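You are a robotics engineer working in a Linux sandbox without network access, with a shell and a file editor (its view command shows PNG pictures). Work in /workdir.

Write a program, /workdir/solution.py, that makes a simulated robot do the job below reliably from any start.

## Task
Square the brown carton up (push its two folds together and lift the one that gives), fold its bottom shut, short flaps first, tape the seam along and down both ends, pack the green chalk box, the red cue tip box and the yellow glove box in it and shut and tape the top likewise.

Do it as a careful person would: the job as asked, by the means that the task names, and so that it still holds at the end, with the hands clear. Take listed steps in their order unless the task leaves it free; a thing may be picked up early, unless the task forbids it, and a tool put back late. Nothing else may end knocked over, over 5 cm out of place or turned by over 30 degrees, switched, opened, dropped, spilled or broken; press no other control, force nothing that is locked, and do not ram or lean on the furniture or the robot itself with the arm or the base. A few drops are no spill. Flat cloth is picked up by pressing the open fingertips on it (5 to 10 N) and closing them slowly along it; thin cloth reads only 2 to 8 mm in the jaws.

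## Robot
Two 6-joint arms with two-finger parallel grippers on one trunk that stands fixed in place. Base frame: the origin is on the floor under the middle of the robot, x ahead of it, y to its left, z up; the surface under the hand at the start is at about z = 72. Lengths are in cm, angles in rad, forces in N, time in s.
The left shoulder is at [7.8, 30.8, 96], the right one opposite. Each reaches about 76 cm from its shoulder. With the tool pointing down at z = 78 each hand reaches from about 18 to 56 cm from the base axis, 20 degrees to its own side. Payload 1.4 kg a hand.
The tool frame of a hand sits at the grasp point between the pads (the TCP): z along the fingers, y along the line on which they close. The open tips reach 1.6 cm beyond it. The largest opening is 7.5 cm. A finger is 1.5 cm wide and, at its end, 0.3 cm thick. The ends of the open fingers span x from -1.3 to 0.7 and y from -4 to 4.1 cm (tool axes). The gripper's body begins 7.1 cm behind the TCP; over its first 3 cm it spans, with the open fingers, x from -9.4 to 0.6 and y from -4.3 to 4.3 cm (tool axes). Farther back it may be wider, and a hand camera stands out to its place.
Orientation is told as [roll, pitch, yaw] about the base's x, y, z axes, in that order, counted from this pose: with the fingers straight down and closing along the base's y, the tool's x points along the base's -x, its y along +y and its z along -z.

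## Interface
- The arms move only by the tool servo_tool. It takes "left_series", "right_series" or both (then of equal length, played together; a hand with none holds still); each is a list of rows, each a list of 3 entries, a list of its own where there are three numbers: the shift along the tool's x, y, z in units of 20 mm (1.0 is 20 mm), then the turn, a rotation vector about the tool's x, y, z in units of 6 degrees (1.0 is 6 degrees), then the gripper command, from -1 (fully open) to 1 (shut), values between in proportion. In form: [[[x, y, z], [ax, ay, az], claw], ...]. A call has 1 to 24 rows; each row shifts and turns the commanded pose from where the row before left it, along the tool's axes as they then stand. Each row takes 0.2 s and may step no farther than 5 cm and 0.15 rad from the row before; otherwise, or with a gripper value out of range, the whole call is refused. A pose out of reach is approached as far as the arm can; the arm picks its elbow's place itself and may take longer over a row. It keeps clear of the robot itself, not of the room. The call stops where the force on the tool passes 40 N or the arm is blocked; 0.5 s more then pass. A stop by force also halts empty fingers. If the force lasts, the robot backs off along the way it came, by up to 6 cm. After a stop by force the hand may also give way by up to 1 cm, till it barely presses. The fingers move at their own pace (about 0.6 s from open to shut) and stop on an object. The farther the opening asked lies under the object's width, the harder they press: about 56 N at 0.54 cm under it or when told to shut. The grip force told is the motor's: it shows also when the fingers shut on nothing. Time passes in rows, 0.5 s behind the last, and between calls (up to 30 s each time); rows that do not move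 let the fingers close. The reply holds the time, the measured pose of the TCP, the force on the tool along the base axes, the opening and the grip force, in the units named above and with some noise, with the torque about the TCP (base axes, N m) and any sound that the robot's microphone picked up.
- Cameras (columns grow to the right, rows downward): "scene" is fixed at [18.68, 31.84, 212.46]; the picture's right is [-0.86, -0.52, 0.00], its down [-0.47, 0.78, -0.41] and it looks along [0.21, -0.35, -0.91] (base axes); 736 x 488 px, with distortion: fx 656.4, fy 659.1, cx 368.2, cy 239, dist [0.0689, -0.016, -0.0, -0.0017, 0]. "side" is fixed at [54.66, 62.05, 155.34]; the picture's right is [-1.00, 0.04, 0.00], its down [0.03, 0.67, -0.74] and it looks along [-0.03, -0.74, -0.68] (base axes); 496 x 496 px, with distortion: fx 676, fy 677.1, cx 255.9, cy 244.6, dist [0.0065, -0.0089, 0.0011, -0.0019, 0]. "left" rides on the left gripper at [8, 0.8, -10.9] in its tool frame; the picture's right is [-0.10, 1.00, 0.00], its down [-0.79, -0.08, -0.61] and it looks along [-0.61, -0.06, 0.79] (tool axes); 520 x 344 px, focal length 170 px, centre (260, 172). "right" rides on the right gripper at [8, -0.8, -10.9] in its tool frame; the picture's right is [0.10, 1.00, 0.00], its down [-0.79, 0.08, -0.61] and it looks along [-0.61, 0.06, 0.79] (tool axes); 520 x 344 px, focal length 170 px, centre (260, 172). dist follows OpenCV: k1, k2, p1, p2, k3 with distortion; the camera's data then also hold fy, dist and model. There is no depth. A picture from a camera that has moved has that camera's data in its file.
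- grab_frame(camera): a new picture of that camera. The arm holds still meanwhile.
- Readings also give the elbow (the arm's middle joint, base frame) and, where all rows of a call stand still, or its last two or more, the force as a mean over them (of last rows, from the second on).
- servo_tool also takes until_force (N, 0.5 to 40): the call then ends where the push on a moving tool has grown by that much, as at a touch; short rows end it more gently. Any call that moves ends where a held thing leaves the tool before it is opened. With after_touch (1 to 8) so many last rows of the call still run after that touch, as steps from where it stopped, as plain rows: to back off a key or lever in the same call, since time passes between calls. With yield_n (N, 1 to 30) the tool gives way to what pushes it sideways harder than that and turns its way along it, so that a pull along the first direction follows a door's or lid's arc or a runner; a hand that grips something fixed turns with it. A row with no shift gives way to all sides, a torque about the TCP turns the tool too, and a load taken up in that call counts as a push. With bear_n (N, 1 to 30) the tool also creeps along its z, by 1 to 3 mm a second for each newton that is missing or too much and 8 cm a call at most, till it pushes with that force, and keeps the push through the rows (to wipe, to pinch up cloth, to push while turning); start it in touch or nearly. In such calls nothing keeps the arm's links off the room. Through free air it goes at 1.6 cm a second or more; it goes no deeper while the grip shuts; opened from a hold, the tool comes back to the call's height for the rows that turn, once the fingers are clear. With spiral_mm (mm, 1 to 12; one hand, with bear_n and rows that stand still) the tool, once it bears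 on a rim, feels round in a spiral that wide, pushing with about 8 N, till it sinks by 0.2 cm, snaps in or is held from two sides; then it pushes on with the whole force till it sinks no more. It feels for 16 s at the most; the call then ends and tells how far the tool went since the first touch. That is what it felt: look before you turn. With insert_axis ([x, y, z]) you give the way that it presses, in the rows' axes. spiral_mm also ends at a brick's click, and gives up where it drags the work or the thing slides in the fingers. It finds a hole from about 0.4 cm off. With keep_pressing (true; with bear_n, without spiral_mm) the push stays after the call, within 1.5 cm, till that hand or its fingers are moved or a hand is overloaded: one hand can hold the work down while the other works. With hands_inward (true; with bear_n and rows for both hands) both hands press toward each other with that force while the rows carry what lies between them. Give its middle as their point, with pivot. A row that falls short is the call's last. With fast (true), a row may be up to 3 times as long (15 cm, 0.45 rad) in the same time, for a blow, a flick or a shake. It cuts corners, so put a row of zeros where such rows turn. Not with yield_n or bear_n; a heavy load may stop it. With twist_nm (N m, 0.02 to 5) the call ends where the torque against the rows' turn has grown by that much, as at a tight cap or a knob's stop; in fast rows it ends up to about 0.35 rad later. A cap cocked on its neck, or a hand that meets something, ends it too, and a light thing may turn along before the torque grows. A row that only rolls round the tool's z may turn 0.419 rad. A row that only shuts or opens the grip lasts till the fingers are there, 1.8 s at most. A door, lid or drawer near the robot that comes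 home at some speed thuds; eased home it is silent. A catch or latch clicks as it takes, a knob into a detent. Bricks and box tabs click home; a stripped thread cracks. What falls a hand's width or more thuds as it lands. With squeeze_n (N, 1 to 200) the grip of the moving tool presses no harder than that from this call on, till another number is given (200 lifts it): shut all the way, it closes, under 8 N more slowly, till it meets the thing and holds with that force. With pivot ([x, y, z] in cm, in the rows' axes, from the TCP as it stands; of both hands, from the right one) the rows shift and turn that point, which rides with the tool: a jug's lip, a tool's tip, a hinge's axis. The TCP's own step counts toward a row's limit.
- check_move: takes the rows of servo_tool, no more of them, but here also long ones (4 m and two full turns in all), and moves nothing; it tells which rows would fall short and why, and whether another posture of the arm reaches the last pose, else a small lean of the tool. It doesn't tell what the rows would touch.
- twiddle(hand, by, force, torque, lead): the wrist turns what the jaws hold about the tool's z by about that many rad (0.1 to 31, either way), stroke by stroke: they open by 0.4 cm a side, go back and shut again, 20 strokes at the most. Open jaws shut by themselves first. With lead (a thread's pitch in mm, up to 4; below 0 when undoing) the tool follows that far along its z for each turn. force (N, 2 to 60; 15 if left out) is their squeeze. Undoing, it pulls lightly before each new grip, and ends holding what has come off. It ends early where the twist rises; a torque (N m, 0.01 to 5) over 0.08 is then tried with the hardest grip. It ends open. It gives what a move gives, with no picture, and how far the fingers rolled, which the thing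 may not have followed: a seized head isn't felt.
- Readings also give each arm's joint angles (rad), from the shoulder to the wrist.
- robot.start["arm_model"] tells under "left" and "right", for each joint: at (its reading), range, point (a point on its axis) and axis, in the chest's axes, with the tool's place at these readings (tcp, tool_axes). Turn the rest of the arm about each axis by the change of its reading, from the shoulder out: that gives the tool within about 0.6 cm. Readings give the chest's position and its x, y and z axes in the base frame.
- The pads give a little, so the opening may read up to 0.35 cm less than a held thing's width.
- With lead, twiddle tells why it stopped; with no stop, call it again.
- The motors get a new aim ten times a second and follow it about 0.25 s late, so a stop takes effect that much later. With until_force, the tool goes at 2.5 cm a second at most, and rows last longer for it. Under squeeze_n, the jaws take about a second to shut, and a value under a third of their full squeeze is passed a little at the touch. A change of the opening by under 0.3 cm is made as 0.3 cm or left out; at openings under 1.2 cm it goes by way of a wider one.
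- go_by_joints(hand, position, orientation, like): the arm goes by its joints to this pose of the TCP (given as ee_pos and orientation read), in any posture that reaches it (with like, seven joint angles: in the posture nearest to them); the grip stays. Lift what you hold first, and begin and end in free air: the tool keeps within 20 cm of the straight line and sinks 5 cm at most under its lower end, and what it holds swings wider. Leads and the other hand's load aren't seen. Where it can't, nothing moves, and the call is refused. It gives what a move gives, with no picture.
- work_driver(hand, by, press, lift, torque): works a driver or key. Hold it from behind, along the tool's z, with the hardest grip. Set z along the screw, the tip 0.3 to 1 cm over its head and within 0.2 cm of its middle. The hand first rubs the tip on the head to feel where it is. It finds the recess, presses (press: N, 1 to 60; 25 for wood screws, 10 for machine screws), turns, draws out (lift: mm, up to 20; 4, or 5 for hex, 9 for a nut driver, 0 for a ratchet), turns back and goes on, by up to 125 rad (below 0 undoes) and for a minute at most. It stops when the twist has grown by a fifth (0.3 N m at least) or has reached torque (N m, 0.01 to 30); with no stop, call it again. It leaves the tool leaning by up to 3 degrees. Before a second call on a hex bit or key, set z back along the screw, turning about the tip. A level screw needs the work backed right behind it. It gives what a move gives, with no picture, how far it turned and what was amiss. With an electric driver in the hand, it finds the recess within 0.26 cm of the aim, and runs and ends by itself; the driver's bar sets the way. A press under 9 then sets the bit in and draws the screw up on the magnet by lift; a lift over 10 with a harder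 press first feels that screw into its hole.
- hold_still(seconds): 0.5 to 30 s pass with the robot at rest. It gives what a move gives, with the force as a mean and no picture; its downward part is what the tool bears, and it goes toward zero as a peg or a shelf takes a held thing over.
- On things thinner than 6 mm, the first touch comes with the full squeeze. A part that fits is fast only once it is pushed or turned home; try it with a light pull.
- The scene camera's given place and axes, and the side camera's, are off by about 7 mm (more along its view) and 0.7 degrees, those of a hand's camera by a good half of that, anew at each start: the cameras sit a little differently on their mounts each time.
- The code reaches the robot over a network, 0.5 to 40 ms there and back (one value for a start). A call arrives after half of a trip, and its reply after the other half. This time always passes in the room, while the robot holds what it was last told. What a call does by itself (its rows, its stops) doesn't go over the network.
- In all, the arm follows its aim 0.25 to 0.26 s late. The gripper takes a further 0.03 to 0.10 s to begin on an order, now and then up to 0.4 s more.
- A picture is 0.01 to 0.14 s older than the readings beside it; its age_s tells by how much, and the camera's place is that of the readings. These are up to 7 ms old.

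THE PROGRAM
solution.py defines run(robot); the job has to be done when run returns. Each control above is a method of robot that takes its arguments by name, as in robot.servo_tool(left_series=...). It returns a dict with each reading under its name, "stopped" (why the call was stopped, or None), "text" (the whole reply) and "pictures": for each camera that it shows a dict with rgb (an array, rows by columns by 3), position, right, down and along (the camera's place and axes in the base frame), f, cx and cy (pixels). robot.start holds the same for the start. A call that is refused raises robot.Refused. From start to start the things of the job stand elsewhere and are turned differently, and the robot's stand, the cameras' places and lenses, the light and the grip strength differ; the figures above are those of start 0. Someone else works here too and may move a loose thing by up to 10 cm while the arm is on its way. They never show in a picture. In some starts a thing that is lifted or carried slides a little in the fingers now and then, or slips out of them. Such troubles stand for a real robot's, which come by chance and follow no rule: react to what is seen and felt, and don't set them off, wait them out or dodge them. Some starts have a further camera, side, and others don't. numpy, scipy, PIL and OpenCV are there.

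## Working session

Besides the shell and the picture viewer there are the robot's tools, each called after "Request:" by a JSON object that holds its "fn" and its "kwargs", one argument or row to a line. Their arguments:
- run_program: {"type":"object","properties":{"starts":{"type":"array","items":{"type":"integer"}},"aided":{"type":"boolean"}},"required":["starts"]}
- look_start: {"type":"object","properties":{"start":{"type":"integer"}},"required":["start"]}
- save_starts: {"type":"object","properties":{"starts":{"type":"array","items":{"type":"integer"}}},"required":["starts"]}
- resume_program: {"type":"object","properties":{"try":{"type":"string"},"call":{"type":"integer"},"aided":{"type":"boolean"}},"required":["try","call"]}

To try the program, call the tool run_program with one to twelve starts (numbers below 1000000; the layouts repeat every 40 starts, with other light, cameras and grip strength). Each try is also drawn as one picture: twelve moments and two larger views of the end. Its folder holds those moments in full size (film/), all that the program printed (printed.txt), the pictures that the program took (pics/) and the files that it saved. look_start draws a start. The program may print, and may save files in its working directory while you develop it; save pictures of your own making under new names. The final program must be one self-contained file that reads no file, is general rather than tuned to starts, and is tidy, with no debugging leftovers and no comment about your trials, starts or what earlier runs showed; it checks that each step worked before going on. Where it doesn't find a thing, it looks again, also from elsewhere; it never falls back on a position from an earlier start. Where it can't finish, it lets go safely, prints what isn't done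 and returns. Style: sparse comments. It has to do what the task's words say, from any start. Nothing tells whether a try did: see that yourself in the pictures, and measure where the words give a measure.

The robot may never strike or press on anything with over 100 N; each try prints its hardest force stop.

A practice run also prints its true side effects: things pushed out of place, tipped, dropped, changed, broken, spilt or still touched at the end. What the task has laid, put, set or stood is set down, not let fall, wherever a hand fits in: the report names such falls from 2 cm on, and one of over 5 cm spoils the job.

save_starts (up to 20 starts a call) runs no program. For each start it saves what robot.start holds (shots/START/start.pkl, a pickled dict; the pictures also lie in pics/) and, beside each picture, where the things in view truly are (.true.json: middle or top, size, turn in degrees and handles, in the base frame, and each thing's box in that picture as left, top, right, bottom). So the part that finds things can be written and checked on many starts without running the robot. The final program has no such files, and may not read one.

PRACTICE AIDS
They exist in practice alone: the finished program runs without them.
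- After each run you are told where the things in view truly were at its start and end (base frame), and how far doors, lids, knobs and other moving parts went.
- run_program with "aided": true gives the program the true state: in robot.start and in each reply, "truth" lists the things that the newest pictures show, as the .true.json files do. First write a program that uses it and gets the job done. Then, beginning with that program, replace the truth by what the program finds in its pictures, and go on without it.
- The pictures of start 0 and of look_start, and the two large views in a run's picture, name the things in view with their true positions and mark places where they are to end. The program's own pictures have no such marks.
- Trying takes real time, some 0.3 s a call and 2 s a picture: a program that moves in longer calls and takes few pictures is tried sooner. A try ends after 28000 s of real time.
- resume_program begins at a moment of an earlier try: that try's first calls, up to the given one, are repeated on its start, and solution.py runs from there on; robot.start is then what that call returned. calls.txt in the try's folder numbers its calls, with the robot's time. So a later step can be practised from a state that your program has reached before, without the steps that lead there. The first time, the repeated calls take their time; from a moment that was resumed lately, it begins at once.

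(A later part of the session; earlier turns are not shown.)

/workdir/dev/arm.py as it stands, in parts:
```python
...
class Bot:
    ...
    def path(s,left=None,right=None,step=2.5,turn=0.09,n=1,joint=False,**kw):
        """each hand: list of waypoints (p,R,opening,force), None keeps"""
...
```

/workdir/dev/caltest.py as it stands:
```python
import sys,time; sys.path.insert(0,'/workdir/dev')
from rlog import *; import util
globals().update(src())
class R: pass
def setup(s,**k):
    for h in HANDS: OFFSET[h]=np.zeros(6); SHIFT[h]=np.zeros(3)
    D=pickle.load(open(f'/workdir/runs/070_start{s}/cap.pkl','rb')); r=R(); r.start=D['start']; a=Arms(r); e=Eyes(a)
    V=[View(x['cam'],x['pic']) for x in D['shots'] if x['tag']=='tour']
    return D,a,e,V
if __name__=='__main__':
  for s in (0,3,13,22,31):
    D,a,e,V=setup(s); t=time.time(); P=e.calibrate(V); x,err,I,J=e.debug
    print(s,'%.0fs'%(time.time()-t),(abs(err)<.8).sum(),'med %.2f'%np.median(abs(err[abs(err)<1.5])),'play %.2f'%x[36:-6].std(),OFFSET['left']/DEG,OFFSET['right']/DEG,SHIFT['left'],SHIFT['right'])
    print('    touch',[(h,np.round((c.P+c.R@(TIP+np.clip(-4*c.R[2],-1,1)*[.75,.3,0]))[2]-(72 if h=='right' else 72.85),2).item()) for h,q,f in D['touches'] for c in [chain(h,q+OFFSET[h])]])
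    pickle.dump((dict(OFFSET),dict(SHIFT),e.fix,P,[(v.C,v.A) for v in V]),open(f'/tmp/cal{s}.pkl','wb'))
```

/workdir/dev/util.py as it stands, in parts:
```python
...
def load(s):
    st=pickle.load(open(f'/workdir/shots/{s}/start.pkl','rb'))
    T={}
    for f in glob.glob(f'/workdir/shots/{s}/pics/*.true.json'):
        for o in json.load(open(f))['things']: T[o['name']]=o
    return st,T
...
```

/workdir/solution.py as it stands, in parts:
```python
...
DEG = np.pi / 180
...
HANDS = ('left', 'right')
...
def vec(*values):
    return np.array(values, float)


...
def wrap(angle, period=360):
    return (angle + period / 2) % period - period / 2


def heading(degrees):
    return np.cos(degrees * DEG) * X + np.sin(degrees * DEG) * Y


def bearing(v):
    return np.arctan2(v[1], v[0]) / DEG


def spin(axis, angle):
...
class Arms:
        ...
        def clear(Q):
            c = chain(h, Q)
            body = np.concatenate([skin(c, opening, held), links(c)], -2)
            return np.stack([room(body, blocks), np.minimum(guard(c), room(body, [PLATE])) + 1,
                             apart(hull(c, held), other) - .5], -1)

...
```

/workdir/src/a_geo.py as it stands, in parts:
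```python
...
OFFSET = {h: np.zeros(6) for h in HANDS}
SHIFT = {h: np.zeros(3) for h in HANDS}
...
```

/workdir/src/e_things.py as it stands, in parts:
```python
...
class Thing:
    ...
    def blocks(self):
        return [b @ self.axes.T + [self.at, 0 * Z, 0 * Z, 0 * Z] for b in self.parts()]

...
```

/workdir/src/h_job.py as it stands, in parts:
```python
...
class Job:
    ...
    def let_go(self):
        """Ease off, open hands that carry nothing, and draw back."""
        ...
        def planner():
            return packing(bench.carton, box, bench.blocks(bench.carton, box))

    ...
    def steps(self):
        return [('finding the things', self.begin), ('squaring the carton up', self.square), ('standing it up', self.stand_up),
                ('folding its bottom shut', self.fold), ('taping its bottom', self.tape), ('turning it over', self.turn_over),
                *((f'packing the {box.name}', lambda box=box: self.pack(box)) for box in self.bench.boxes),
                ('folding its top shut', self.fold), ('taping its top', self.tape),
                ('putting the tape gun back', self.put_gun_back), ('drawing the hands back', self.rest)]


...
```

```bash
cd /workdir && cat src/c_see.py dev/dry.py dev/logw.py dev/build.py dev/rlog.py dev/util.py
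```

```text
# ---------------------------------------------------------------- pictures

SAG = vec(0, .5, .2, 0, 0, 0) * DEG


class View:
    """A picture and the place of its camera."""

    def __init__(self, camera, picture):
        self.camera, self.rgb, self.C = camera, picture['rgb'], vec(*picture['position'])
        self.A = frame(vec(*picture['along']), x=vec(*picture['right']))
        self.f, self.centre = vec(picture['f'], picture.get('fy', picture['f'])), vec(picture['cx'], picture['cy']) - .5
        self.dist = vec(*picture.get('dist', [0] * 5))
        self.told = self.C, self.A

    def project(self, points):
        local = (points - self.C) @ self.A
        flat = local[..., :2] / np.maximum(local[..., 2:], .5)
        r = np.minimum((flat ** 2).sum(-1, keepdims=True), 1)
        flat = flat * (1 + r * (self.dist[0] + r * self.dist[1]) + 2 * flat @ self.dist[[3, 2], None]) + r * self.dist[[3, 2]]
        return np.clip(flat * self.f + self.centre, -8000, 8000)

    def rays(self, pixels):
        flat = cv2.undistortPoints(((pixels - self.centre) / self.f).reshape(-1, 1, 2), np.eye(3), self.dist)[:, 0]
        return unit(np.c_[flat, np.ones(len(flat))])

    def features(self):
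        grey = cv2.resize(cv2.cvtColor(self.rgb, cv2.COLOR_RGB2GRAY), None, fx=2, fy=2, interpolation=cv2.INTER_CUBIC)
        mask = np.full(grey.shape, 255, np.uint8)
        if self.camera in HANDS:
            mask[280:, 220:820] = 0
        spots, looks = cv2.SIFT_create(2500, contrastThreshold=.012).detectAndCompute(grey, mask)
        small = [i for i, spot in enumerate(spots) if spot.size < 16]
        pixels = np.array([spots[i].pt for i in small]) / 2 - .375
        return self.rays(pixels), np.sqrt(looks / looks.sum(1, keepdims=True))[small]


def matches(views):
    """Spots seen in two views: both views' numbers, and the rays to the spot in their cameras' axes."""
    features, found = [view.features() for view in views], []
    for i, (rays, looks) in enumerate(features):
        for j, (others, likes) in enumerate(features[:i]):
            alike = looks @ likes.T
            own, best = np.arange(len(rays)), alike.argmax(1)
            first, mutual = alike[own, best], alike.argmax(0)[best] == own
            alike[own, best] = 0
            good = np.nonzero(mutual & (1 - first < .6 * (1 - alike.max(1))))[0][:150]
            if len(good) >= 8:
                found.append((np.full(len(good), i), np.full(len(good), j), rays[good], others[best[good]]))
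    return [np.concatenate(column) for column in zip(*found)]


def miss(base, a, b):
    """By how much (rad) two rays from cameras that lie `base` apart fail to meet."""
    na, nb = np.cross(base, a), np.cross(base, b)
    return (na * b).sum(1) / np.sqrt((na ** 2).sum(1) + (nb ** 2).sum(1) + 1e-9)


class Eyes:
    """Takes pictures, and finds from them how the joints and cameras differ from what the robot reads."""

    def __init__(self, arms):
        self.arms, self.mount, self.fix = arms, {}, {camera: np.zeros(6) for camera in (*HANDS, 'scene')}
        self.home = {h: arms.angles(h) for h in HANDS}
        for h in HANDS:
            view, c = View(h, arms.robot.start['pictures'][h]), chain(h, self.home[h])
            self.mount[h] = (view.C - c.P) @ c.R, c.R.T @ view.A

    def locate(self, view, fix, offset=0, shift=0):
        C, A = view.told
        if view.camera in HANDS:
            h, (at, axes) = view.camera, self.mount[view.camera]
            c = chain(h, joints(h, C - A @ axes.T @ at + SHIFT[h], A @ axes.T)[0] + OFFSET[h] + offset)
            C, A = c.P + shift + c.R @ at, c.R @ axes
        return C + (A @ fix[..., :3, None])[..., 0], A @ Rotation.from_rotvec(fix[..., 3:]).as_matrix()

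    def shoot(self, camera):
        view = View(camera, self.arms.robot.grab_frame(camera=camera)['pictures'][camera])
        view.C, view.A = self.locate(view, self.fix[camera])
        view.arms = {h: (self.arms.angles(h) - OFFSET[h], self.arms.width(h), self.arms.load[h].balls) for h in HANDS}
        return view

    def calibrate(self, views):
        """Fit the joints' offsets and the cameras' mounts to the views; gives the points that they share."""
        I, J, first, second = matches(views)
        arm = np.r_[.3, .3, .4, [.4 * DEG] * 3, vec(.3, .25, .3, 2.5, 2.5, 2.5) * DEG, .45, .45, .15]
        spread = np.r_[arm, arm, .7, .7, 1, [.7 * DEG] * 3, np.tile(vec(.15, .1, .1, .2, .25, .25) * DEG, len(views))]

        def errors(x, camera):
            """The fingertips are read nearly right at the start, whatever the offsets."""
            x = (x * spread)[..., 15 * (*HANDS, 'scene').index(camera):]
            if camera == 'scene':
                return x[..., :6], 0, 0
            offset, home = x[..., 6:12] + SAG, self.home[camera]
            return x[..., :6], offset, x[..., 12:15] + chain(camera, home).P - chain(camera, home + offset).P

        def cameras(x):
            known, play = {camera: errors(x, camera) for camera in self.fix}, (x * spread)[..., 36:]
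            found = [self.locate(view, fix, offset + play[..., 6 * i:6 * i + 6], shift)
                     for i, view in enumerate(views) for fix, offset, shift in [known[view.camera]]]
            return [np.stack(column) for column in zip(*found)]

        x, sharp = np.zeros(len(spread)), np.array([view.f[0] for view in views])
        weight = np.sqrt(2 / (sharp[I] ** -2 + sharp[J] ** -2))
        for tolerance in np.r_[np.geomspace(12, .4, 14), [.4] * 4]:
            (C, A), (moved, turned) = cameras(x), cameras(x + 1e-4 * np.eye(len(x)))
            turns = rotvec((turned @ np.swapaxes(A, 1, 2)[:, None]).reshape(-1, 3, 3)).reshape(moved.shape)
            G = np.swapaxes(np.concatenate([moved - C[:, None], turns], -1), 1, 2).reshape(-1, len(x)) / 1e-4
            base, a, b = C[I] - C[J], (A[I] @ first[..., None])[..., 0], (A[J] @ second[..., None])[..., 0]
            error = miss(base, a, b)
            slopes = [np.transpose([miss(*vary(1e-5 * e)) - error for e in np.eye(3)]) / 1e-5 for vary in (
                lambda e: (base + e, a, b), lambda e: (base, a + np.cross(e, a), b), lambda e: (base, a, b + np.cross(e, b)))]
            trust = weight / (1 + (error * weight / tolerance) ** 2) / (2.5 * tolerance)
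            columns = np.c_[6 * I[:, None] + np.arange(6), 6 * J[:, None] + np.arange(6)]
            D = coo_matrix(((np.hstack([slopes[0], slopes[1], -slopes[0], slopes[2]]) * trust[:, None]).ravel(),
                            (np.arange(len(I)).repeat(12), columns.ravel())), (len(I), len(G))).tocsr()
            x -= np.linalg.solve(G.T @ (D.T @ D @ G) + np.eye(len(x)), G.T @ (D.T @ (error * trust)) + x)
        good = abs(error * weight) < .8
        if good.sum() < 500:
            raise Trouble('the pictures have too little in common')
        for camera in self.fix:
            self.fix[camera], offset, shift = errors(x, camera)
            if camera in HANDS:
                self.arms.correct(camera, offset, shift)
        for view, *found in zip(views, C, A):
            view.C, view.A = found
        across = np.cross(a, b)
        near, far = ((np.cross(ray, base) * across).sum(1) / (across ** 2).sum(1) for ray in (b, a))
        return (C[I] + near[:, None] * a)[good & (norm(across, axis=1) > .2) & (near > 5) & (far > 5)]

"""dry.py starts...: the job on a kinematic robot; perception returns what the steps expect"""
import sys,time,traceback,os; sys.path.insert(0,'/workdir/dev')
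os.environ['OMP_NUM_THREADS']=os.environ['OPENBLAS_NUM_THREADS']='1'
from rlog import src
import util,numpy as np,pickle
G=src(); globals().update(G)
class Fake:
    class Refused(Exception): pass
    def __init__(s,n):
        st,s.T=util.load(n); s.start=st; s.t=0; s.calls=0; s.warn={}; s.tag=''
        s.q={h:np.delete(st[h+'_joint angles'],2) for h in HANDS}; s.c={h:chain(h,s.q[h])[:2] for h in HANDS}; s.o={h:7.5 for h in HANDS}
    def read(s):
        r=dict(t=round(s.t,1),stopped=None,text='')
        for h in HANDS:
            a=s.job.arms; r.update({h+'_joint angles':np.insert(s.q[h],2,0),h+'_opening':s.o[h]})
        return r
    def servo_tool(s,left_series=None,right_series=None,**k):
        S={h:v for h,v in (('left',left_series),('right',right_series)) if v}; s.calls+=1
        for i in range(len(next(iter(S.values())))):
            for h,v in S.items():
                d,a,c=map(np.array,v[i]); p,R=s.c[h]
                assert norm(d)*2<5 and norm(a)*6*DEG<.15,('row too long',h,i,d,a)
                s.c[h]=(p+R@d*2,R@Rotation.from_rotvec(a*6*DEG).as_matrix()); s.o[h]=float((1-c)*3.75); s.q[h],m=joints(h,*s.c[h])
                if s.o[h]==0 and k.get('squeeze_n') in (15,200): s.o[h]=5 if k['squeeze_n']==15 else 2
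                for n,x in (('limit',10*m+.1),('guard',guard(h,s.q[h])+.2)):
                    if x<0: key=s.tag+' '+h[0]+n; s.warn[key]=min(s.warn.get(key,0),round(float(x),1))
            x=apart(*[hull(chain(h,s.q[h])) for h in HANDS]); s.t+=.2
            if x<.3: key=s.tag+' arms'; s.warn[key]=min(s.warn.get(key,9),round(float(x),1))
        s.t+=.5; return s.read()
    def hold_still(s,seconds): s.t+=seconds; return s.read()
Arms.angles=lambda s,h: s.aim[h] if h in s.aim else np.delete(s.read[h+'_joint angles'],2)
Arms.reset=lambda s,h,f=Arms.reset:(f(s,h),s.unsure.update({h:False}))
edges=pickle.load(open('/workdir/dev/edges.pkl','rb'))
def survey(b):
    r=b.arms.robot; T=r.T; c,e,t=util.flat(T); b.carton.x=vec(*c[:2],bearing(e),2); g=T['red tape gun']
    b.gun.x=vec(*(vec(*g['centre'])+spin(2,g['yaw']*DEG)@[3,.9,0])[:2],g['yaw'])
    for box in b.boxes: o=[v for k,v in T.items() if k.startswith(box.paint) and k.endswith('box')][0]; box.x=vec(*o['centre'][:2],o['yaw'])
    for h in HANDS: b.arms.glide(**{h:[TOUR[h][-1]]})
    b.corner,away=edges[r.n]; L=T.get('carton leaflet'); tent=[]
    if L:
        w=heading(L['yaw']+90); al=np.cross(Z,w); mid=vec(*L['centre'][:2],TABLE)-9.64*w; slope=13.25*Z+4.82*w; back=4*unit(np.cross(slope,al)); back*=np.sign(back@w)
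        tent=[block(mid+slope+back,22*al,slope,back),block(mid+15*w+13.25*Z,22*al,5*w,13.25*Z)]
    b.furnish(away,tent); b.loose=[b.carton,b.gun,*b.boxes]; b.fence()
Bench.survey=survey
def glance(b,thing,doubt=1): b.arms.robot.pics+=3; return 0
Bench.glance=glance
def perform(job,thing,planner,f=Job.perform):
    def p():
        plan=planner(); r=job.arms.robot; name=plan.act.__qualname__.split('.')[0]; r.tag=name
        r.log.append('%s%s:%.1f'%(name[:5] if 'fold' not in name[:4] else name[8:13],thing.name[0] if isinstance(thing,Box) else '',plan.room)); return plan
    return f(job,thing,p)
Job.perform=perform
def one(n,upto=99):
    r=Fake(n); r.n=n; r.log=[]; r.pics=0; job=r.job=Job(r); t=time.time(); ok='ok'
    for i,(name,step) in enumerate(job.steps()[:upto]):
        r.tag=name
        try: step()
        except Trouble as e: ok='FAIL %s: %s'%(name,e); break
        except Exception: ok='CRASH '+name+traceback.format_exc()[-600:]; break
    print(n,ok,'t%.0f pics%d cpu%.0f'%(r.t,r.pics,time.time()-t),*r.log,r.warn or '',flush=True); return job
if __name__=='__main__':
    for n in sys.argv[1:]: one(int(n),int(os.environ.get('UPTO',99)))

import pickle,time
np.set_printoptions(precision=2,suppress=True,linewidth=170)
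class Logged:
    def __init__(s,r): s.r=r; s.start=r.start; s.Refused=r.Refused; s.n=0; s.f=open('log.pkl','wb'); s.T={}; s.see(r.start); s.after=None
    def see(s,r):
        t=r.get('truth') or []
        for o in (t['things'] if isinstance(t,dict) else t): s.T[o['name']]=dict(o,call=s.n)
    def __getattr__(s,name):
        def call(**k):
            r=getattr(s.r,name)(**k); s.n+=1; s.see(r)
            pickle.dump((s.n,name,k,dict(r)),s.f); s.f.flush()
            odd=[(key,v) for key,v in r.items() if 'out of reach' in key or key in('stopped','heard') and v]
            if odd: print('   [%d] t=%s'%(s.n,r.get('t')),odd)
            return r
        return call
"""build.py [tail.py]: join src/*.py (and a dev tail) into solution.py"""
import sys,glob
open('/workdir/solution.py','w').write(''.join(open(f).read() for f in sorted(glob.glob('/workdir/src/[a-z]_*.py'))+sys.argv[1:]).rstrip()+'\n')
import pickle,runpy,numpy as np,glob
np.set_printoptions(precision=2,suppress=True,linewidth=170)
def rlog(run):
    f=open(f'/workdir/runs/{run}/log.pkl','rb'); L=[]
    while True:
        try: L.append(pickle.load(f))
        except EOFError: return L
def src():
    G={}; exec(''.join(open(f).read() for f in sorted(glob.glob('/workdir/src/[a-z]_*.py'))),G); return G
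import json,pickle,glob,numpy as np,cv2
def load(s):
    st=pickle.load(open(f'/workdir/shots/{s}/start.pkl','rb'))
    T={}
    for f in glob.glob(f'/workdir/shots/{s}/pics/*.true.json'):
        for o in json.load(open(f))['things']: T[o['name']]=o
    return st,T
def project(c,P):
    P=np.asarray(P,float)-np.asarray(c['position'])
    x,y,z=P@np.asarray(c['right']),P@np.asarray(c['down']),P@np.asarray(c['along'])
    z=np.where(z>0.1,z,np.nan)
    x=x/z;y=y/z
    if 'dist' in c:
        k1,k2,p1,p2,k3=c['dist'];r=x*x+y*y
        x,y=x*k+2*p1*x*y+p2*(r+2*x*x),y*k+p1*(r+2*y*y)+2*p2*x*y
    return np.stack([c['f']*x+c['cx'],c.get('fy',c['f'])*y+c['cy']],-1)
def topdown(c,z=72,x0=-10,x1=90,y0=-70,y1=45,s=4):
    X,Y=np.meshgrid(np.arange(x1,x0,-1/s),np.arange(y1,y0,-1/s),indexing='ij')
    uv=np.nan_to_num(project(c,np.stack([X,Y,X*0+z],-1)),nan=-9).astype(np.float32)
    return cv2.remap(c['rgb'],uv[...,0],uv[...,1],cv2.INTER_LINEAR)
def flat(T):
    """front-wall centre, e, t of the flat carton from truth"""
    Z=np.array([0,0,1.])
    if 'brown carton' in T:
        y=np.radians(T['brown carton']['yaw']); e=np.array([np.cos(y),np.sin(y),0]); c=np.array(T['brown carton']['centre'])
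    else:
        w=T['brown carton back wall']; e=np.array(w['pivot'])-w['centre']; e[2]=0; e/=np.linalg.norm(e); c=np.array(w['centre'])-15*e
    c=c.astype(float); c[2]=72
    return c,e,np.cross(Z,e)
```

```bash
cd /workdir && cat dev/cap.py dev/seetest.py && ls runs | tail -20 && ls runs/070_start2 && nproc && free -g
```

```text
import pickle
np.set_printoptions(precision=2,suppress=True,linewidth=170)
TOUR={'left':[[.21,-.35,2.18,.69,.85,-1.83],[.31,.71,.62,1.42,.96,-1.59],[.74,-.03,1.65,1.06,1.61,-1.8],[1.1,-.55,2.46,.4,2.14,-1.68],[.4,-.05,1.74,.76,1.26,.23],[.51,.72,.58,1.35,1.24,-.08],[.12,.48,1.13,1.41,.8,1.74],[.33,-.47,2.37,.36,1.07,1.66],[1.04,-.6,2.5,.19,1.72,1.39],[.15,.28,1.3,1.18,1.33,-.3],[.05,0,1.65,1.15,1,-.2]],
'right':[[.19,-.09,1.63,1.09,1.33,-.15],[1.05,-.56,2.17,.99,2.1,-.2],[.95,-.4,1.98,1.4,2.12,1.71],[.1,.23,1.27,1.41,1.56,1.88],[-.56,-.05,1.85,1.32,.7,1.82],[-.6,-.2,1.7,1.5,1.6,1.5],[-.5,.05,1.45,1.5,1.6,-1.5],[.13,.43,1.09,1.36,1.5,-1.88],[.71,-.46,2.12,.91,1.95,-1.86],[-.57,-.5,2.1,1.19,.88,-1.77],[-.35,-.1,1.72,1.35,.95,-.7]]}
def run(robot):
    a=Arms(robot); T={}; shots=[]; touches=[]
    def note(r):
        t=r.get('truth') or []
        for o in (t['things'] if isinstance(t,dict) else t): T[o['name']]=o
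    def shot(cam,tag):
        r=robot.grab_frame(camera=cam); note(r); shots.append(dict(cam=cam,tag=tag,pic=dict(r['pictures'][cam]),read={k:v for k,v in a.read.items() if k not in('pictures','arm_model','truth')},drag=dict(a.drag)))
    note(robot.start)
    a.move(**{h:Way(a.goal(h)[0]*[1,1,0]+103.5*Z+3*unit((BASE[h]-a.goal(h)[0])*[1,1,0])) for h in HANDS})
    a.glide(**{h:[vec(*TOUR[h][-1])] for h in HANDS})
    high=[block(vec(70,0,85),55*X,150*Y,13*Z)]
    for h in HANDS:
        for q in TOUR[h]:
            a.travel(h,vec(*q),high); shot(h,'tour')
    shot('scene','tour')
    if 'brown carton' in T: y=T['brown carton']['yaw']; e=heading(y); c=vec(*T['brown carton']['centre'])
    else: w=T['brown carton back wall']; e=unit((vec(*w['pivot'])-w['centre'])*[1,1,0]); c=vec(*w['centre'])-15*e
    c[2]=72; t=np.cross(Z,e); mid=c+7.5*e; B=[block(mid,18.5*e,12.6*t,1.3*Z)]
    for n,o in T.items():
        if 'size' in o and 'centre' in o and not n.startswith('brown'):
            d=heading(o['yaw']); s=vec(*o['size'])/2+.7; B.append(block(vec(*o['centre']),s[0]*d,s[1]*np.cross(Z,d),s[2]*Z))
    rng=np.random.default_rng(0)
    try:
      for h in HANDS:
        for k in range(4):
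            C=cone(-Z,(0,15) if k==0 else (30,40,50)); tips=mid+rng.uniform(-10,10,(len(C),3))*[1,1,0]+Z*rng.uniform(9,16,(len(C),1)); P=tcp(tips,C)
            loc=(unit(mid-(P+C@vec(8,0,-10.9)))[:,None]@C)[:,0]@unit(vec(-.25,0,1))
            o=rate(h,[Stage(P,C,B+[TOP],7.5)],cost=rng.random(len(C))*.5+1.5*(loc<np.cos(25*DEG))); i=o.index[0]
            if o.score[0]<0: continue
            a.travel(h,Way(P[i],C[i]),B); shot(h,'low')
        for k in range(2):
            C=cone(-Z,(0,15,25) if k==0 else (40,)); s=rng.uniform(-1,1,(len(C),1)); tips=mid+(-17*e+4*s*t+.85*Z if h=='left' else 16*t+15*s*e) ; tips=np.where((distance(tips,B)[:,None]>2)|(h=='left'),tips,0); P=tcp(tips,C,-Z)
            o=rate(h,[Stage(P+1.5*Z,C,B+[TOP])],cost=rng.random(len(C))*.5); i=o.index[0]
            if o.score[0]<.5: continue
            a.travel(h,Way(P[i]+4*Z,C[i],0),B); a.move(**{h:Way(P[i]+1.6*Z)},step=.5); a.move(**{h:Way(P[i]-.6*Z,force=-4*Z)},step=.3)
            touches.append((h,a.angles(h),a.read[h+'_force'])); shot(h,'touch'); a.move(**{h:[Way(P[i]+Z,force=0*Z),Way(P[i]+4*Z)]},step=1)
        a.travel(h,vec(*TOUR[h][-1]),B,7.5)
      h='right'; lean=(0,15,30,45)[int(abs(c[0])*10)%4]; C=cone(-Z,(lean,)); p0=mid+1.25*Z; d=-e if mid[0]<36 else e
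      o=rate(h,[Stage(tcp(p+1.5*Z,C,-Z),C,B+[TOP]) for p in (p0,p0+5*d)],cost=rng.random(len(C))*.5); R=C[o.index[0]]; P=tcp(p0,R,-Z)
      a.travel(h,Way(P+4*Z,R,0),B); a.move(right=Way(P+.8*Z),step=.5); a.move(right=Way(P,force=-9*Z),step=.3); q0=a.pose(h)[0]; a.move(right=Way(P+5*d,force=-9*Z+3*d),step=.7); q1=a.pose(h)[0]
      a.move(right=[Way(P+5*d+Z,force=0*Z),Way(P+5*d+5*Z)]); a.travel(h,vec(*TOUR[h][-1]),B,7.5); T0=dict(T); shot('scene','drag'); shot('right','drag')
      n='brown carton back wall'; print('drag lean',lean,'x.z %.2f y.z %.2f'%(R[2,0],R[2,1]),'hand',q1-q0,'carton',vec(*T[n]['centre'])-T0[n]['centre']); T=T0
    except Trouble as e: print('TROUBLE',e)
    pickle.dump(dict(shots=shots,truth=T,touches=touches,start={k:v for k,v in robot.start.items()}),open('cap.pkl','wb')); print(len(shots),[np.round(t[2]) for t in touches])
import sys,time; sys.path.insert(0,'/workdir/dev')
from caltest import *
def sights(s,tags=('tour',)):
    D,a,e,V=setup(s); off,sh,e.fix,P,poses=pickle.load(open(f'/tmp/cal{s}.pkl','rb'))
    for h in HANDS: a.correct(h,off[h],sh[h])
    S=[];V=[]
    for i,x in enumerate(D['shots']):
        v=View(x['cam'],x['pic']); v.C,v.A=poses[i] if x['tag']=='tour' and 'raw' not in tags else e.locate(v,e.fix[v.camera]); V.append(v)
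    white={}
    for cam in ('left','right','scene'):
        px=np.vstack([cv2.remap(v.rgb,np.float32(v.project(GRID[25:55,50:90])),None,1).reshape(-1,3) for v in V[:23] if v.camera==cam]).astype(float)
        px=px[(px.min(1)>70)&(px.max(1)<1.3*px.min(1))]; white[cam]=np.median(px,0)
    for v,x in zip(V,D['shots']):
        if x['tag'] not in tags: continue
        a.read.update(x['read']); H=[]
        for h in HANDS:
            c=chain(h,a.angles(h)); sk=skin(c,a.width(h))
            H+=[sk[:-4]+[0,0,0,.25],links(c)] if h==v.camera else [sk+[0,0,0,.6],hull(c)]
        S.append(Sight(v,white[v.camera],np.vstack(H),[block(PLATE[0],*PLATE[1:]*[[1.04],[1.02],[1.3]])]+TRUNK[1:]))
    return D,a,e,S,P
if __name__=='__main__':
    rows=[]
    for s in (0,3,13,22,31):
        D,a,e,S,P=sights(s); t=time.time()
        H=[heat(S,p,z) for p,z in (('table',0),('brown',.8),('red',3),('yellow',3),('green',3))]
        ims=[cv2.cvtColor(np.uint8(127+127*cv2.resize(h[::-1,::-1],None,fx=2,fy=2,interpolation=0)),8) for h in H]; im=np.zeros_like(ims[0])
        for p in P:
            if 70<p[2]<101: cv2.circle(im,(int((54-p[1])*2),int((94-p[0])*2)),0,cv2.applyColorMap(np.uint8([[(p[2]-70)*8]]),2)[0,0].tolist(),-1)
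        rows.append(np.hstack(ims+[im]))
    cv2.imwrite('v/a.jpg',np.vstack(rows))
    cv2.imwrite('v/b.jpg',np.vstack([np.hstack([cv2.resize(np.uint8(S[i].view.rgb[...,::-1]*(.4+.6*S[i].shown(S[i].hidden)[...,None])),(520,344)) for i in r]) for r in ((3,10,22),(15,17,21))]))
057_start2
058_start2
059_start2
060_start2
061_start2
062_start2
063_start2
064_start2
065_start2
066_start2
067_start2
068_start2
069_start2
070_start0
070_start13
070_start14
070_start22
070_start3
070_start31
071_start14ls: cannot access 'runs/070_start2': No such file or directory
```

```bash
cd /workdir && df -h . | tail -1 && du -sh runs && grep -n "def \|truth\|T\[" dev/steps.py | head -50; ls runs/069_start2 runs/069_start2/pics | head -30; python3 - <<'E'
import sys; sys.path.insert(0,'dev')
import util
st,T=util.load(2)
for k,v in T.items():
    if 'carton' in k or 'gun' in k or 'box' in k or 'tape' in k: print(k,{a:b for a,b in v.items() if a not in('name','box')})
E
```

```text
/dev/vda        252G  2.9G   79G   4% /
1.3G	runs
3:def rect(b):
5:def shorts(b,m,u,v,top,hold=10):
10:    def arc(h,a,F=0,gap=.2):
17:        if abs(b.truth['brown carton back wall']['now']-90)>22: return False
20:def longs(b,m,u,v,top,hold=10):
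25:    def arc(h,a,F=0,gap=.2):
36:def tube(M,e,t,n):
39:def still(b,c,tol=1):
40:    d=np.linalg.norm((A(b.truth['brown carton']['centre'])-c)[:2]); assert d<tol,d
42:def pinches(d): return A([frame(-Z*np.cos(l*D)+np.cross(d,Z)*np.sin(l*D),y=g*d) for l in range(-60,61,10) for g in (1,-1)])
43:def fold(b,h,m,d,out,z,amax,cloud,pinch,peak,hold=6,stay=False):
51:    def arc(a,F=0,gap=.2):
71:def straddles(v):
77:def holdshut(b,m,u,v,top,at,F=14):
83:    def arc(a,F=0,g=.2): nn=v*np.cos(a*D)+Z*np.sin(a*D); return [tip(pt(a,g),R,-Z),R,w,-F*nn]
88:def score(h,P,R,clouds,ws,keep=60):
95:def endpose(m,d,z,R,off,a=None,w=6.,gap=.2,out=11.1):
101:def shortflaps(b,m,u,top,first='left',hold=6):
115:    def at(h,a=None,w=6.,gap=.2,F=0,up=0):
119:    def push(h):
124:            assert abs(b.truth['brown carton back wall']['now']-90)<12
136:def guncloud(at,u,al):
140:def closed(m,u,v,top,a=90): return carton(m,u,v,top,(90,90),(a,a))
141:def fetch(b,cloud):
143:    def at(p,yaw): R=rz(yaw*D)@DOWN; return [tip(A(p,float),R),R]
152:def leftspot(b,at,C,cloud,guns,u,w):
156:    d=apart(B[:,:,None],RB).min((1,2)); GS=np.vstack([place(*gunhand(HOLD,p,u,al),GUNT[:,:3]) for p,al in guns]); e=(np.linalg.norm(B[:,:,9:,None]-GS,axis=-1)-RAD[9:,None]-np.tile(GUN[:,3],len(guns))).min((1,2,3)); d=np.minimum(d,e+2); i=np.argmax(np.minimum(sc,d-3)+.05*d+.1*info[:,0]-.3*Cs[:,2,2]); print('spot %.1f apart %.1f'%(sc[i],d[i]),info[i],Cs[i][:,2],Cs[i][:,1]); return Cs[i]
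157:def look(b,h,at,along,cloud,dist=20,name='look'):
161:def tent(b):
162:    o=b.truth['carton leaflet']; e=rz(o['yaw']*D)@[1,0,0]; t=np.cross(Z,e); c=A(o['centre'])
164:def boxpose(b,n): o=b.truth[n]; return A(o['centre']),rz(o['yaw']*D)@[1,0,0],o['size']
165:def slide(b,h,p0,p1,cloud,w=0,F=9):
170:def pack(b,h,name,m,u,v,spot,cross,cloud):
185:    b.go(**{h:[None,None,w+.9]},n=4,squeeze_n=200); b.go(**{h:[Pm]},step=1.5); b.go(**{h:[Ph,Rh]}); b.snap('out',(h,)); o=b.truth[name]; print(name,np.round([(A(o['centre'])-m)@k for k in (u,v,Z)],1),o['yaw'],o['tilt'])
186:def shift(b,m,u,m1,u1,top,cloud):
runs/069_start2:
116_side.pkl
117wall_side.pkl
118-5_side.pkl
119off_scene.pkl
119off_side.pkl
120end_left.pkl
120end_scene.pkl
120end_side.pkl
121look_left.pkl
122gun_right.pkl
123look_right.pkl
calls.txt
film
film.png
pics
printed.txt
solution.py

runs/069_start2/pics:
573_side.json
573_side.png
580_side.json
580_side.png
589_side.json
589_side.png
611_side.json
611_side.png
612_scene.json
612_scene.png
brown carton {'centre': [49.1, -1.1, 72.2], 'size': [22.0, 10.1, 0.4], 'yaw': -135.0, 'tilt': 0, 'foot_top_z': [72.0, 72.3]}
green chalk box {'centre': [50.1, 25.5, 73.4], 'size': [10.5, 5.4, 2.8], 'yaw': 30.0, 'tilt': 0, 'foot_top_z': [72.0, 74.8]}
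brown carton inside {'top': [46.0, 2.1, 79.8], 'size': [20.8, 13.8], 'yaw': -135.0}
red cue tip box {'centre': [65.9, 17.1, 73.5], 'size': [9.0, 5.0, 3.0], 'yaw': -142.0, 'tilt': 0, 'foot_top_z': [72.0, 75.0]}
yellow glove box {'centre': [70.9, 5.9, 73.7], 'size': [12.0, 5.6, 3.4], 'yaw': -83.0, 'tilt': 0, 'foot_top_z': [72.0, 75.4]}
brown carton back bottom flap {'centre': [32.3, -5.4, 73.1], 'handles': [[27.6, -5.8, 73.1]], 'moves': 'turns', 'axis': [-0.71, -0.71, 0.0], 'pivot': [35.0, -8.1, 73.1], 'now': 0.0, 'shut_open': [90.0, 0.0]}
brown carton left bottom flap {'centre': [45.6, 7.4, 72.8], 'handles': [[41.8, 7.8, 72.9]], 'moves': 'turns', 'axis': [-0.71, -0.71, 0.03], 'pivot': [48.3, 4.7, 72.8], 'now': 0.0, 'shut_open': [90.0, 0.0]}
brown carton right bottom flap {'centre': [30.1, -8.1, 72.4], 'handles': [[29.6, -4.3, 72.4]], 'moves': 'turns', 'axis': [0.71, 0.71, -0.03], 'pivot': [32.8, -10.8, 72.4], 'now': -0.0, 'shut_open': [90.0, 0.0]}
brown carton front bottom flap {'centre': [42.9, 5.2, 72.2], 'handles': [[43.3, 9.8, 72.2]], 'moves': 'turns', 'axis': [0.71, 0.71, 0.0], 'pivot': [45.6, 2.5, 72.2], 'now': 0.0, 'shut_open': [90.0, 0.0]}
brown carton back wall {'centre': [38.5, -11.7, 73.1], 'moves': 'turns', 'axis': [-0.71, 0.71, 0.0], 'pivot': [30.8, -19.4, 72.9], 'now': 178.0, 'shut_open': [90.0, 0.0]}
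red tape gun {'centre': [19.7, -24.6, 74.9], 'size': [30.7, 12.5, 5.8], 'yaw': -45.0, 'tilt': 0, 'foot_top_z': [72.0, 77.8], 'handles': [[11.9, -19.2, 74.9]]}
brown carton left wall {'centre': [51.6, 1.4, 72.8], 'moves': 'turns', 'axis': [-0.71, 0.71, 0.0], 'pivot': [46.3, -3.9, 72.9], 'now': 2.0, 'shut_open': [90.0, 0.0]}
brown carton back top flap {'centre': [44.8, -17.9, 73.1], 'handles': [[46.9, -20.0, 73.1]], 'moves': 'turns', 'axis': [0.71, 0.71, 0.0], 'pivot': [42.1, -15.2, 73.1], 'now': 0.0, 'shut_open': [90.0, 0.0]}
brown carton front top flap {'centre': [55.4, -7.3, 72.2], 'handles': [[57.5, -9.4, 72.2]], 'moves': 'turns', 'axis': [-0.71, -0.71, 0.0], 'pivot': [52.7, -4.6, 72.2], 'now': 0.0, 'shut_open': [90.0, 0.0]}
brown carton left top flap {'centre': [57.6, -4.6, 72.8], 'handles': [[59.7, -6.7, 72.8]], 'moves': 'turns', 'axis': [0.71, 0.71, -0.03], 'pivot': [54.9, -1.9, 72.8], 'now': 0.0, 'shut_open': [90.0, 0.0]}
```

```bash
cd /workdir && cat > dev/tail.py <<'E'


# ================================================================ dev tail: trace, truth comparison, checkpoints
import pickle,time,os,glob,traceback
np.set_printoptions(precision=1,suppress=True,linewidth=200)
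GL=globals()
def fm(x): return '['+' '.join('%.1f'%v for v in np.ravel(x))+']'
class Logged:
    def __init__(s,r):
        s.r=r; s.start=r.start; s.Refused=r.Refused; s.n=0; s.t=r.start.get('t',0); s.f=open('log.pkl','wb'); s.tr=open('trace.txt','w'); s.T={}; s.see(r.start); s.shots=[]
    def say(s,*a): print('%4d %5.0f'%(s.n,s.t),*a,file=s.tr,flush=True)
    def see(s,r):
        t=r.get('truth') or []
        for o in (t['things'] if isinstance(t,dict) else t): s.T[o['name']]=dict(o,call=s.n)
    def dump(s,*a): pickle.dump(a,s.f); s.f.flush()
    def __getattr__(s,name):
        def call(**k):
            r=getattr(s.r,name)(**k); s.n+=1; s.see(r); s.t=r.get('t',s.t)
            s.dump(s.n,name,k,{a:b for a,b in r.items() if a not in('pictures','truth','text')})
            odd=[(key,v) for key,v in r.items() if 'out of reach' in key or key in('stopped','heard') and v]
            if odd: s.say('     !',str(odd)[:260])
            return r
        return call
def true_x(thing,T):
    if isinstance(thing,Box):
        o=[v for k,v in T.items() if k.startswith(thing.paint) and k.endswith('box') and k.split()[1] in('chalk','cue','glove')][0]
        return vec(*o['centre'][:2],thing.x[2]+wrap(o['yaw']-thing.x[2],180)),'z%.1f tilt%d'%(o['centre'][2]-72,o['tilt']),o['call']
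    if isinstance(thing,Gun):
        g=T['red tape gun']; return vec(*(vec(*g['centre'])+spin(2,g['yaw']*DEG)@[3,.9,0])[:2],g['yaw']),'z%.1f tilt%d'%(g['centre'][2]-72,g['tilt']),g['call']
    f,b=T['brown carton'],T['brown carton back wall']; now=180-b['now']
    if isinstance(thing,Lying): return vec(*f['centre'][:2],f['yaw'],now),'tilt%d'%f['tilt'],min(f['call'],b['call'])
    m=(vec(*f['centre'])+b['centre'])/2; phi=thing.x[2]+wrap(f['yaw']-thing.x[2],180); w=vec(*f['centre'])-b['centre']; w*=np.sign(w@heading(phi-90)); a=[np.nan]*4
    for k,o in T.items():
        if k.endswith(('top' if thing.upright else 'bottom')+' flap'):
            d=vec(*o['pivot'])-m
            a[(0 if d@heading(phi)>0 else 1) if k.split()[2] in('left','right') else (2 if d@heading(phi-90)>0 else 3)]=o['now']
    return vec(*m[:2],phi,wrap(bearing(w)-phi+90),*a),'z%.1f tilt%d'%(m[2]-72,f['tilt']),min(f['call'],b['call'])
def versus(L,thing):
    try: x,more,call=true_x(thing,L.T); return 'err %s %s%s'%(fm(thing.x-x),more,' (old %d)'%call if call<L.n-3 else '')
    except Exception as e: return ''
class Saver(pickle.Pickler):
    def persistent_id(s,o):
        if isinstance(o,type) and GL.get(o.__name__) is o and o.__module__==Job.__module__: return o.__name__
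        if isinstance(o,Logged): return 'robot'
class Loader(pickle.Unpickler):
    def persistent_load(s,k): return s.robot if k=='robot' else GL[k]
def instrument(L,job):
    def wrapm(cls,name,f): old=getattr(cls,name); setattr(cls,name,lambda *a,**k:f(old,*a,**k))
    def shoot(old,e,cam):
        v=old(e,cam); v.n=L.n; L.dump(L.n,'view',dict(v.__dict__,rgb=cv2.imencode('.png',v.rgb)[1]),None); return v
    wrapm(Eyes,'shoot',shoot)
    fits=[]; oldfit=GL['fit']
    def newfit(*a,**k): r=oldfit(*a,**k); fits.append(r); return r
    GL['fit']=newfit
    def glance(old,b,thing,*a,**k):
        fits.clear(); before=thing.x.copy(); t=time.process_time(); r=old(b,thing,*a,**k)
        L.say('  see',thing.name,'None' if r is None else 'off%.1f'%r,fm(thing.x),versus(L,thing),*('f%.2f/%.1f'%(f.fill,f.seen) for f in (fits if len(fits)<3 else [fits[0],fits[-1]])),'cpu%.1f'%(time.process_time()-t))
        L.dump(L.n,'glance',dict(cls=type(thing).__name__,d=dict(thing.__dict__),before=before,args=a,blocks=b.blocks(thing),white=b.white,T=L.T,OFFSET=dict(OFFSET),SHIFT=dict(SHIFT)),r); return r
    wrapm(Bench,'glance',glance)
    def find(old,b,thing,*a):
        fits.clear(); r=old(b,thing,*a); L.say('  find',thing.name,fm(thing.x),versus(L,thing),'f%.2f/%.1f'%fits[-1][1:3] if fits else ''); return r
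    wrapm(Bench,'find',find)
    def perform(old,j,thing,planner):
        def p():
            t=time.process_time(); plan=planner(); name=plan.act.__qualname__.split('.')[0]; L.say(' plan',name,*plan.ready,'room%.1f cpu%.1f'%(plan.room,time.process_time()-t))
            def act(arms): L.say(' ACT',name); r=plan.act(arms); L.say(' done',name); return r
            return plan._replace(act=act)
        return old(j,thing,p)
    wrapm(Job,'perform',perform)
    def until(old,j,done,act,*a,**k):
        def act2():
            L.mark()
            try: return act()
            except Trouble as e: L.say(' TROUBLE',e,'@',' < '.join('%s:%d'%(f.name,f.lineno) for f in traceback.extract_tb(e.__traceback__)[::-1] if f.name not in('<lambda>','act2'))[:150]); raise
        return old(j,done,act2,*a,**k)
    wrapm(Job,'until',until)
    def mark():
        with open('ck%04d.pkl'%L.n,'wb') as f: Saver(f).dump(dict(job=job,step=L.step,n=L.n,t=L.t,T=L.T,OFFSET=dict(OFFSET),SHIFT=dict(SHIFT)))
    L.mark=mark
def run(robot):
    L=Logged(robot); L.step=0
    if robot.start.get('t',0)>1:
        def same(f):
            u=Loader(open(f,'rb')); u.robot=L; d=u.load(); return d if abs(d['t']-robot.start['t'])<.3 else None
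        d=next(filter(None,map(same,sorted(glob.glob('/workdir/runs/%s_start%s/ck*.pkl'%(RESUME,os.getcwd().split('start')[-1]))))))
        job=d['job']; L.step=d['step']; L.n=d['n']; L.T={**d['T'],**L.T}; OFFSET.update(d['OFFSET']); SHIFT.update(d['SHIFT'])
    else: job=Job(L)
    instrument(L,job); steps=job.steps(); GL['L']=L
    for i,(name,step) in list(enumerate(steps))[L.step:UPTO]:
        L.step=i; L.say('STEP',i,name); L.mark()
        try: step()
        except Trouble as e:
            L.say('STOPPED',e); print('STOPPED',name,':',str(e)[:150],'t%.0f'%L.t); job.let_go(); return
        except Exception:
            L.say('CRASH',traceback.format_exc()); print('CRASH',name,traceback.format_exc()[-300:]); return
        if i==0: L.say('  corner',fm(job.bench.corner),fm([bearing(job.bench.inward[0])]),'offsets',*(fm(OFFSET[h]/DEG) for h in HANDS),'fixed',len(job.bench.fixed))
    L.step+=1; L.mark(); L.say('END'); print('END t%.0f'%L.t)
E
cat > dev/mk.sh <<'E'
#!/bin/bash
# mk.sh [UPTO] [RESUME run] : build solution.py with the dev tail
cd /workdir; echo -e "\nUPTO=${1:-99}; RESUME='${2:-}'" > /tmp/cfg.py; python3 dev/build.py dev/tail.py /tmp/cfg.py "${@:3}"; python3 -m py_compile solution.py
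E
chmod +x dev/mk.sh; dev/mk.sh 3; mkdir -p /tmp/dry; (for i in $(seq 0 39); do python3 dev/dry.py $i; done > /tmp/dry/all.txt 2>&1 &) ; echo started
```

```text
started
```

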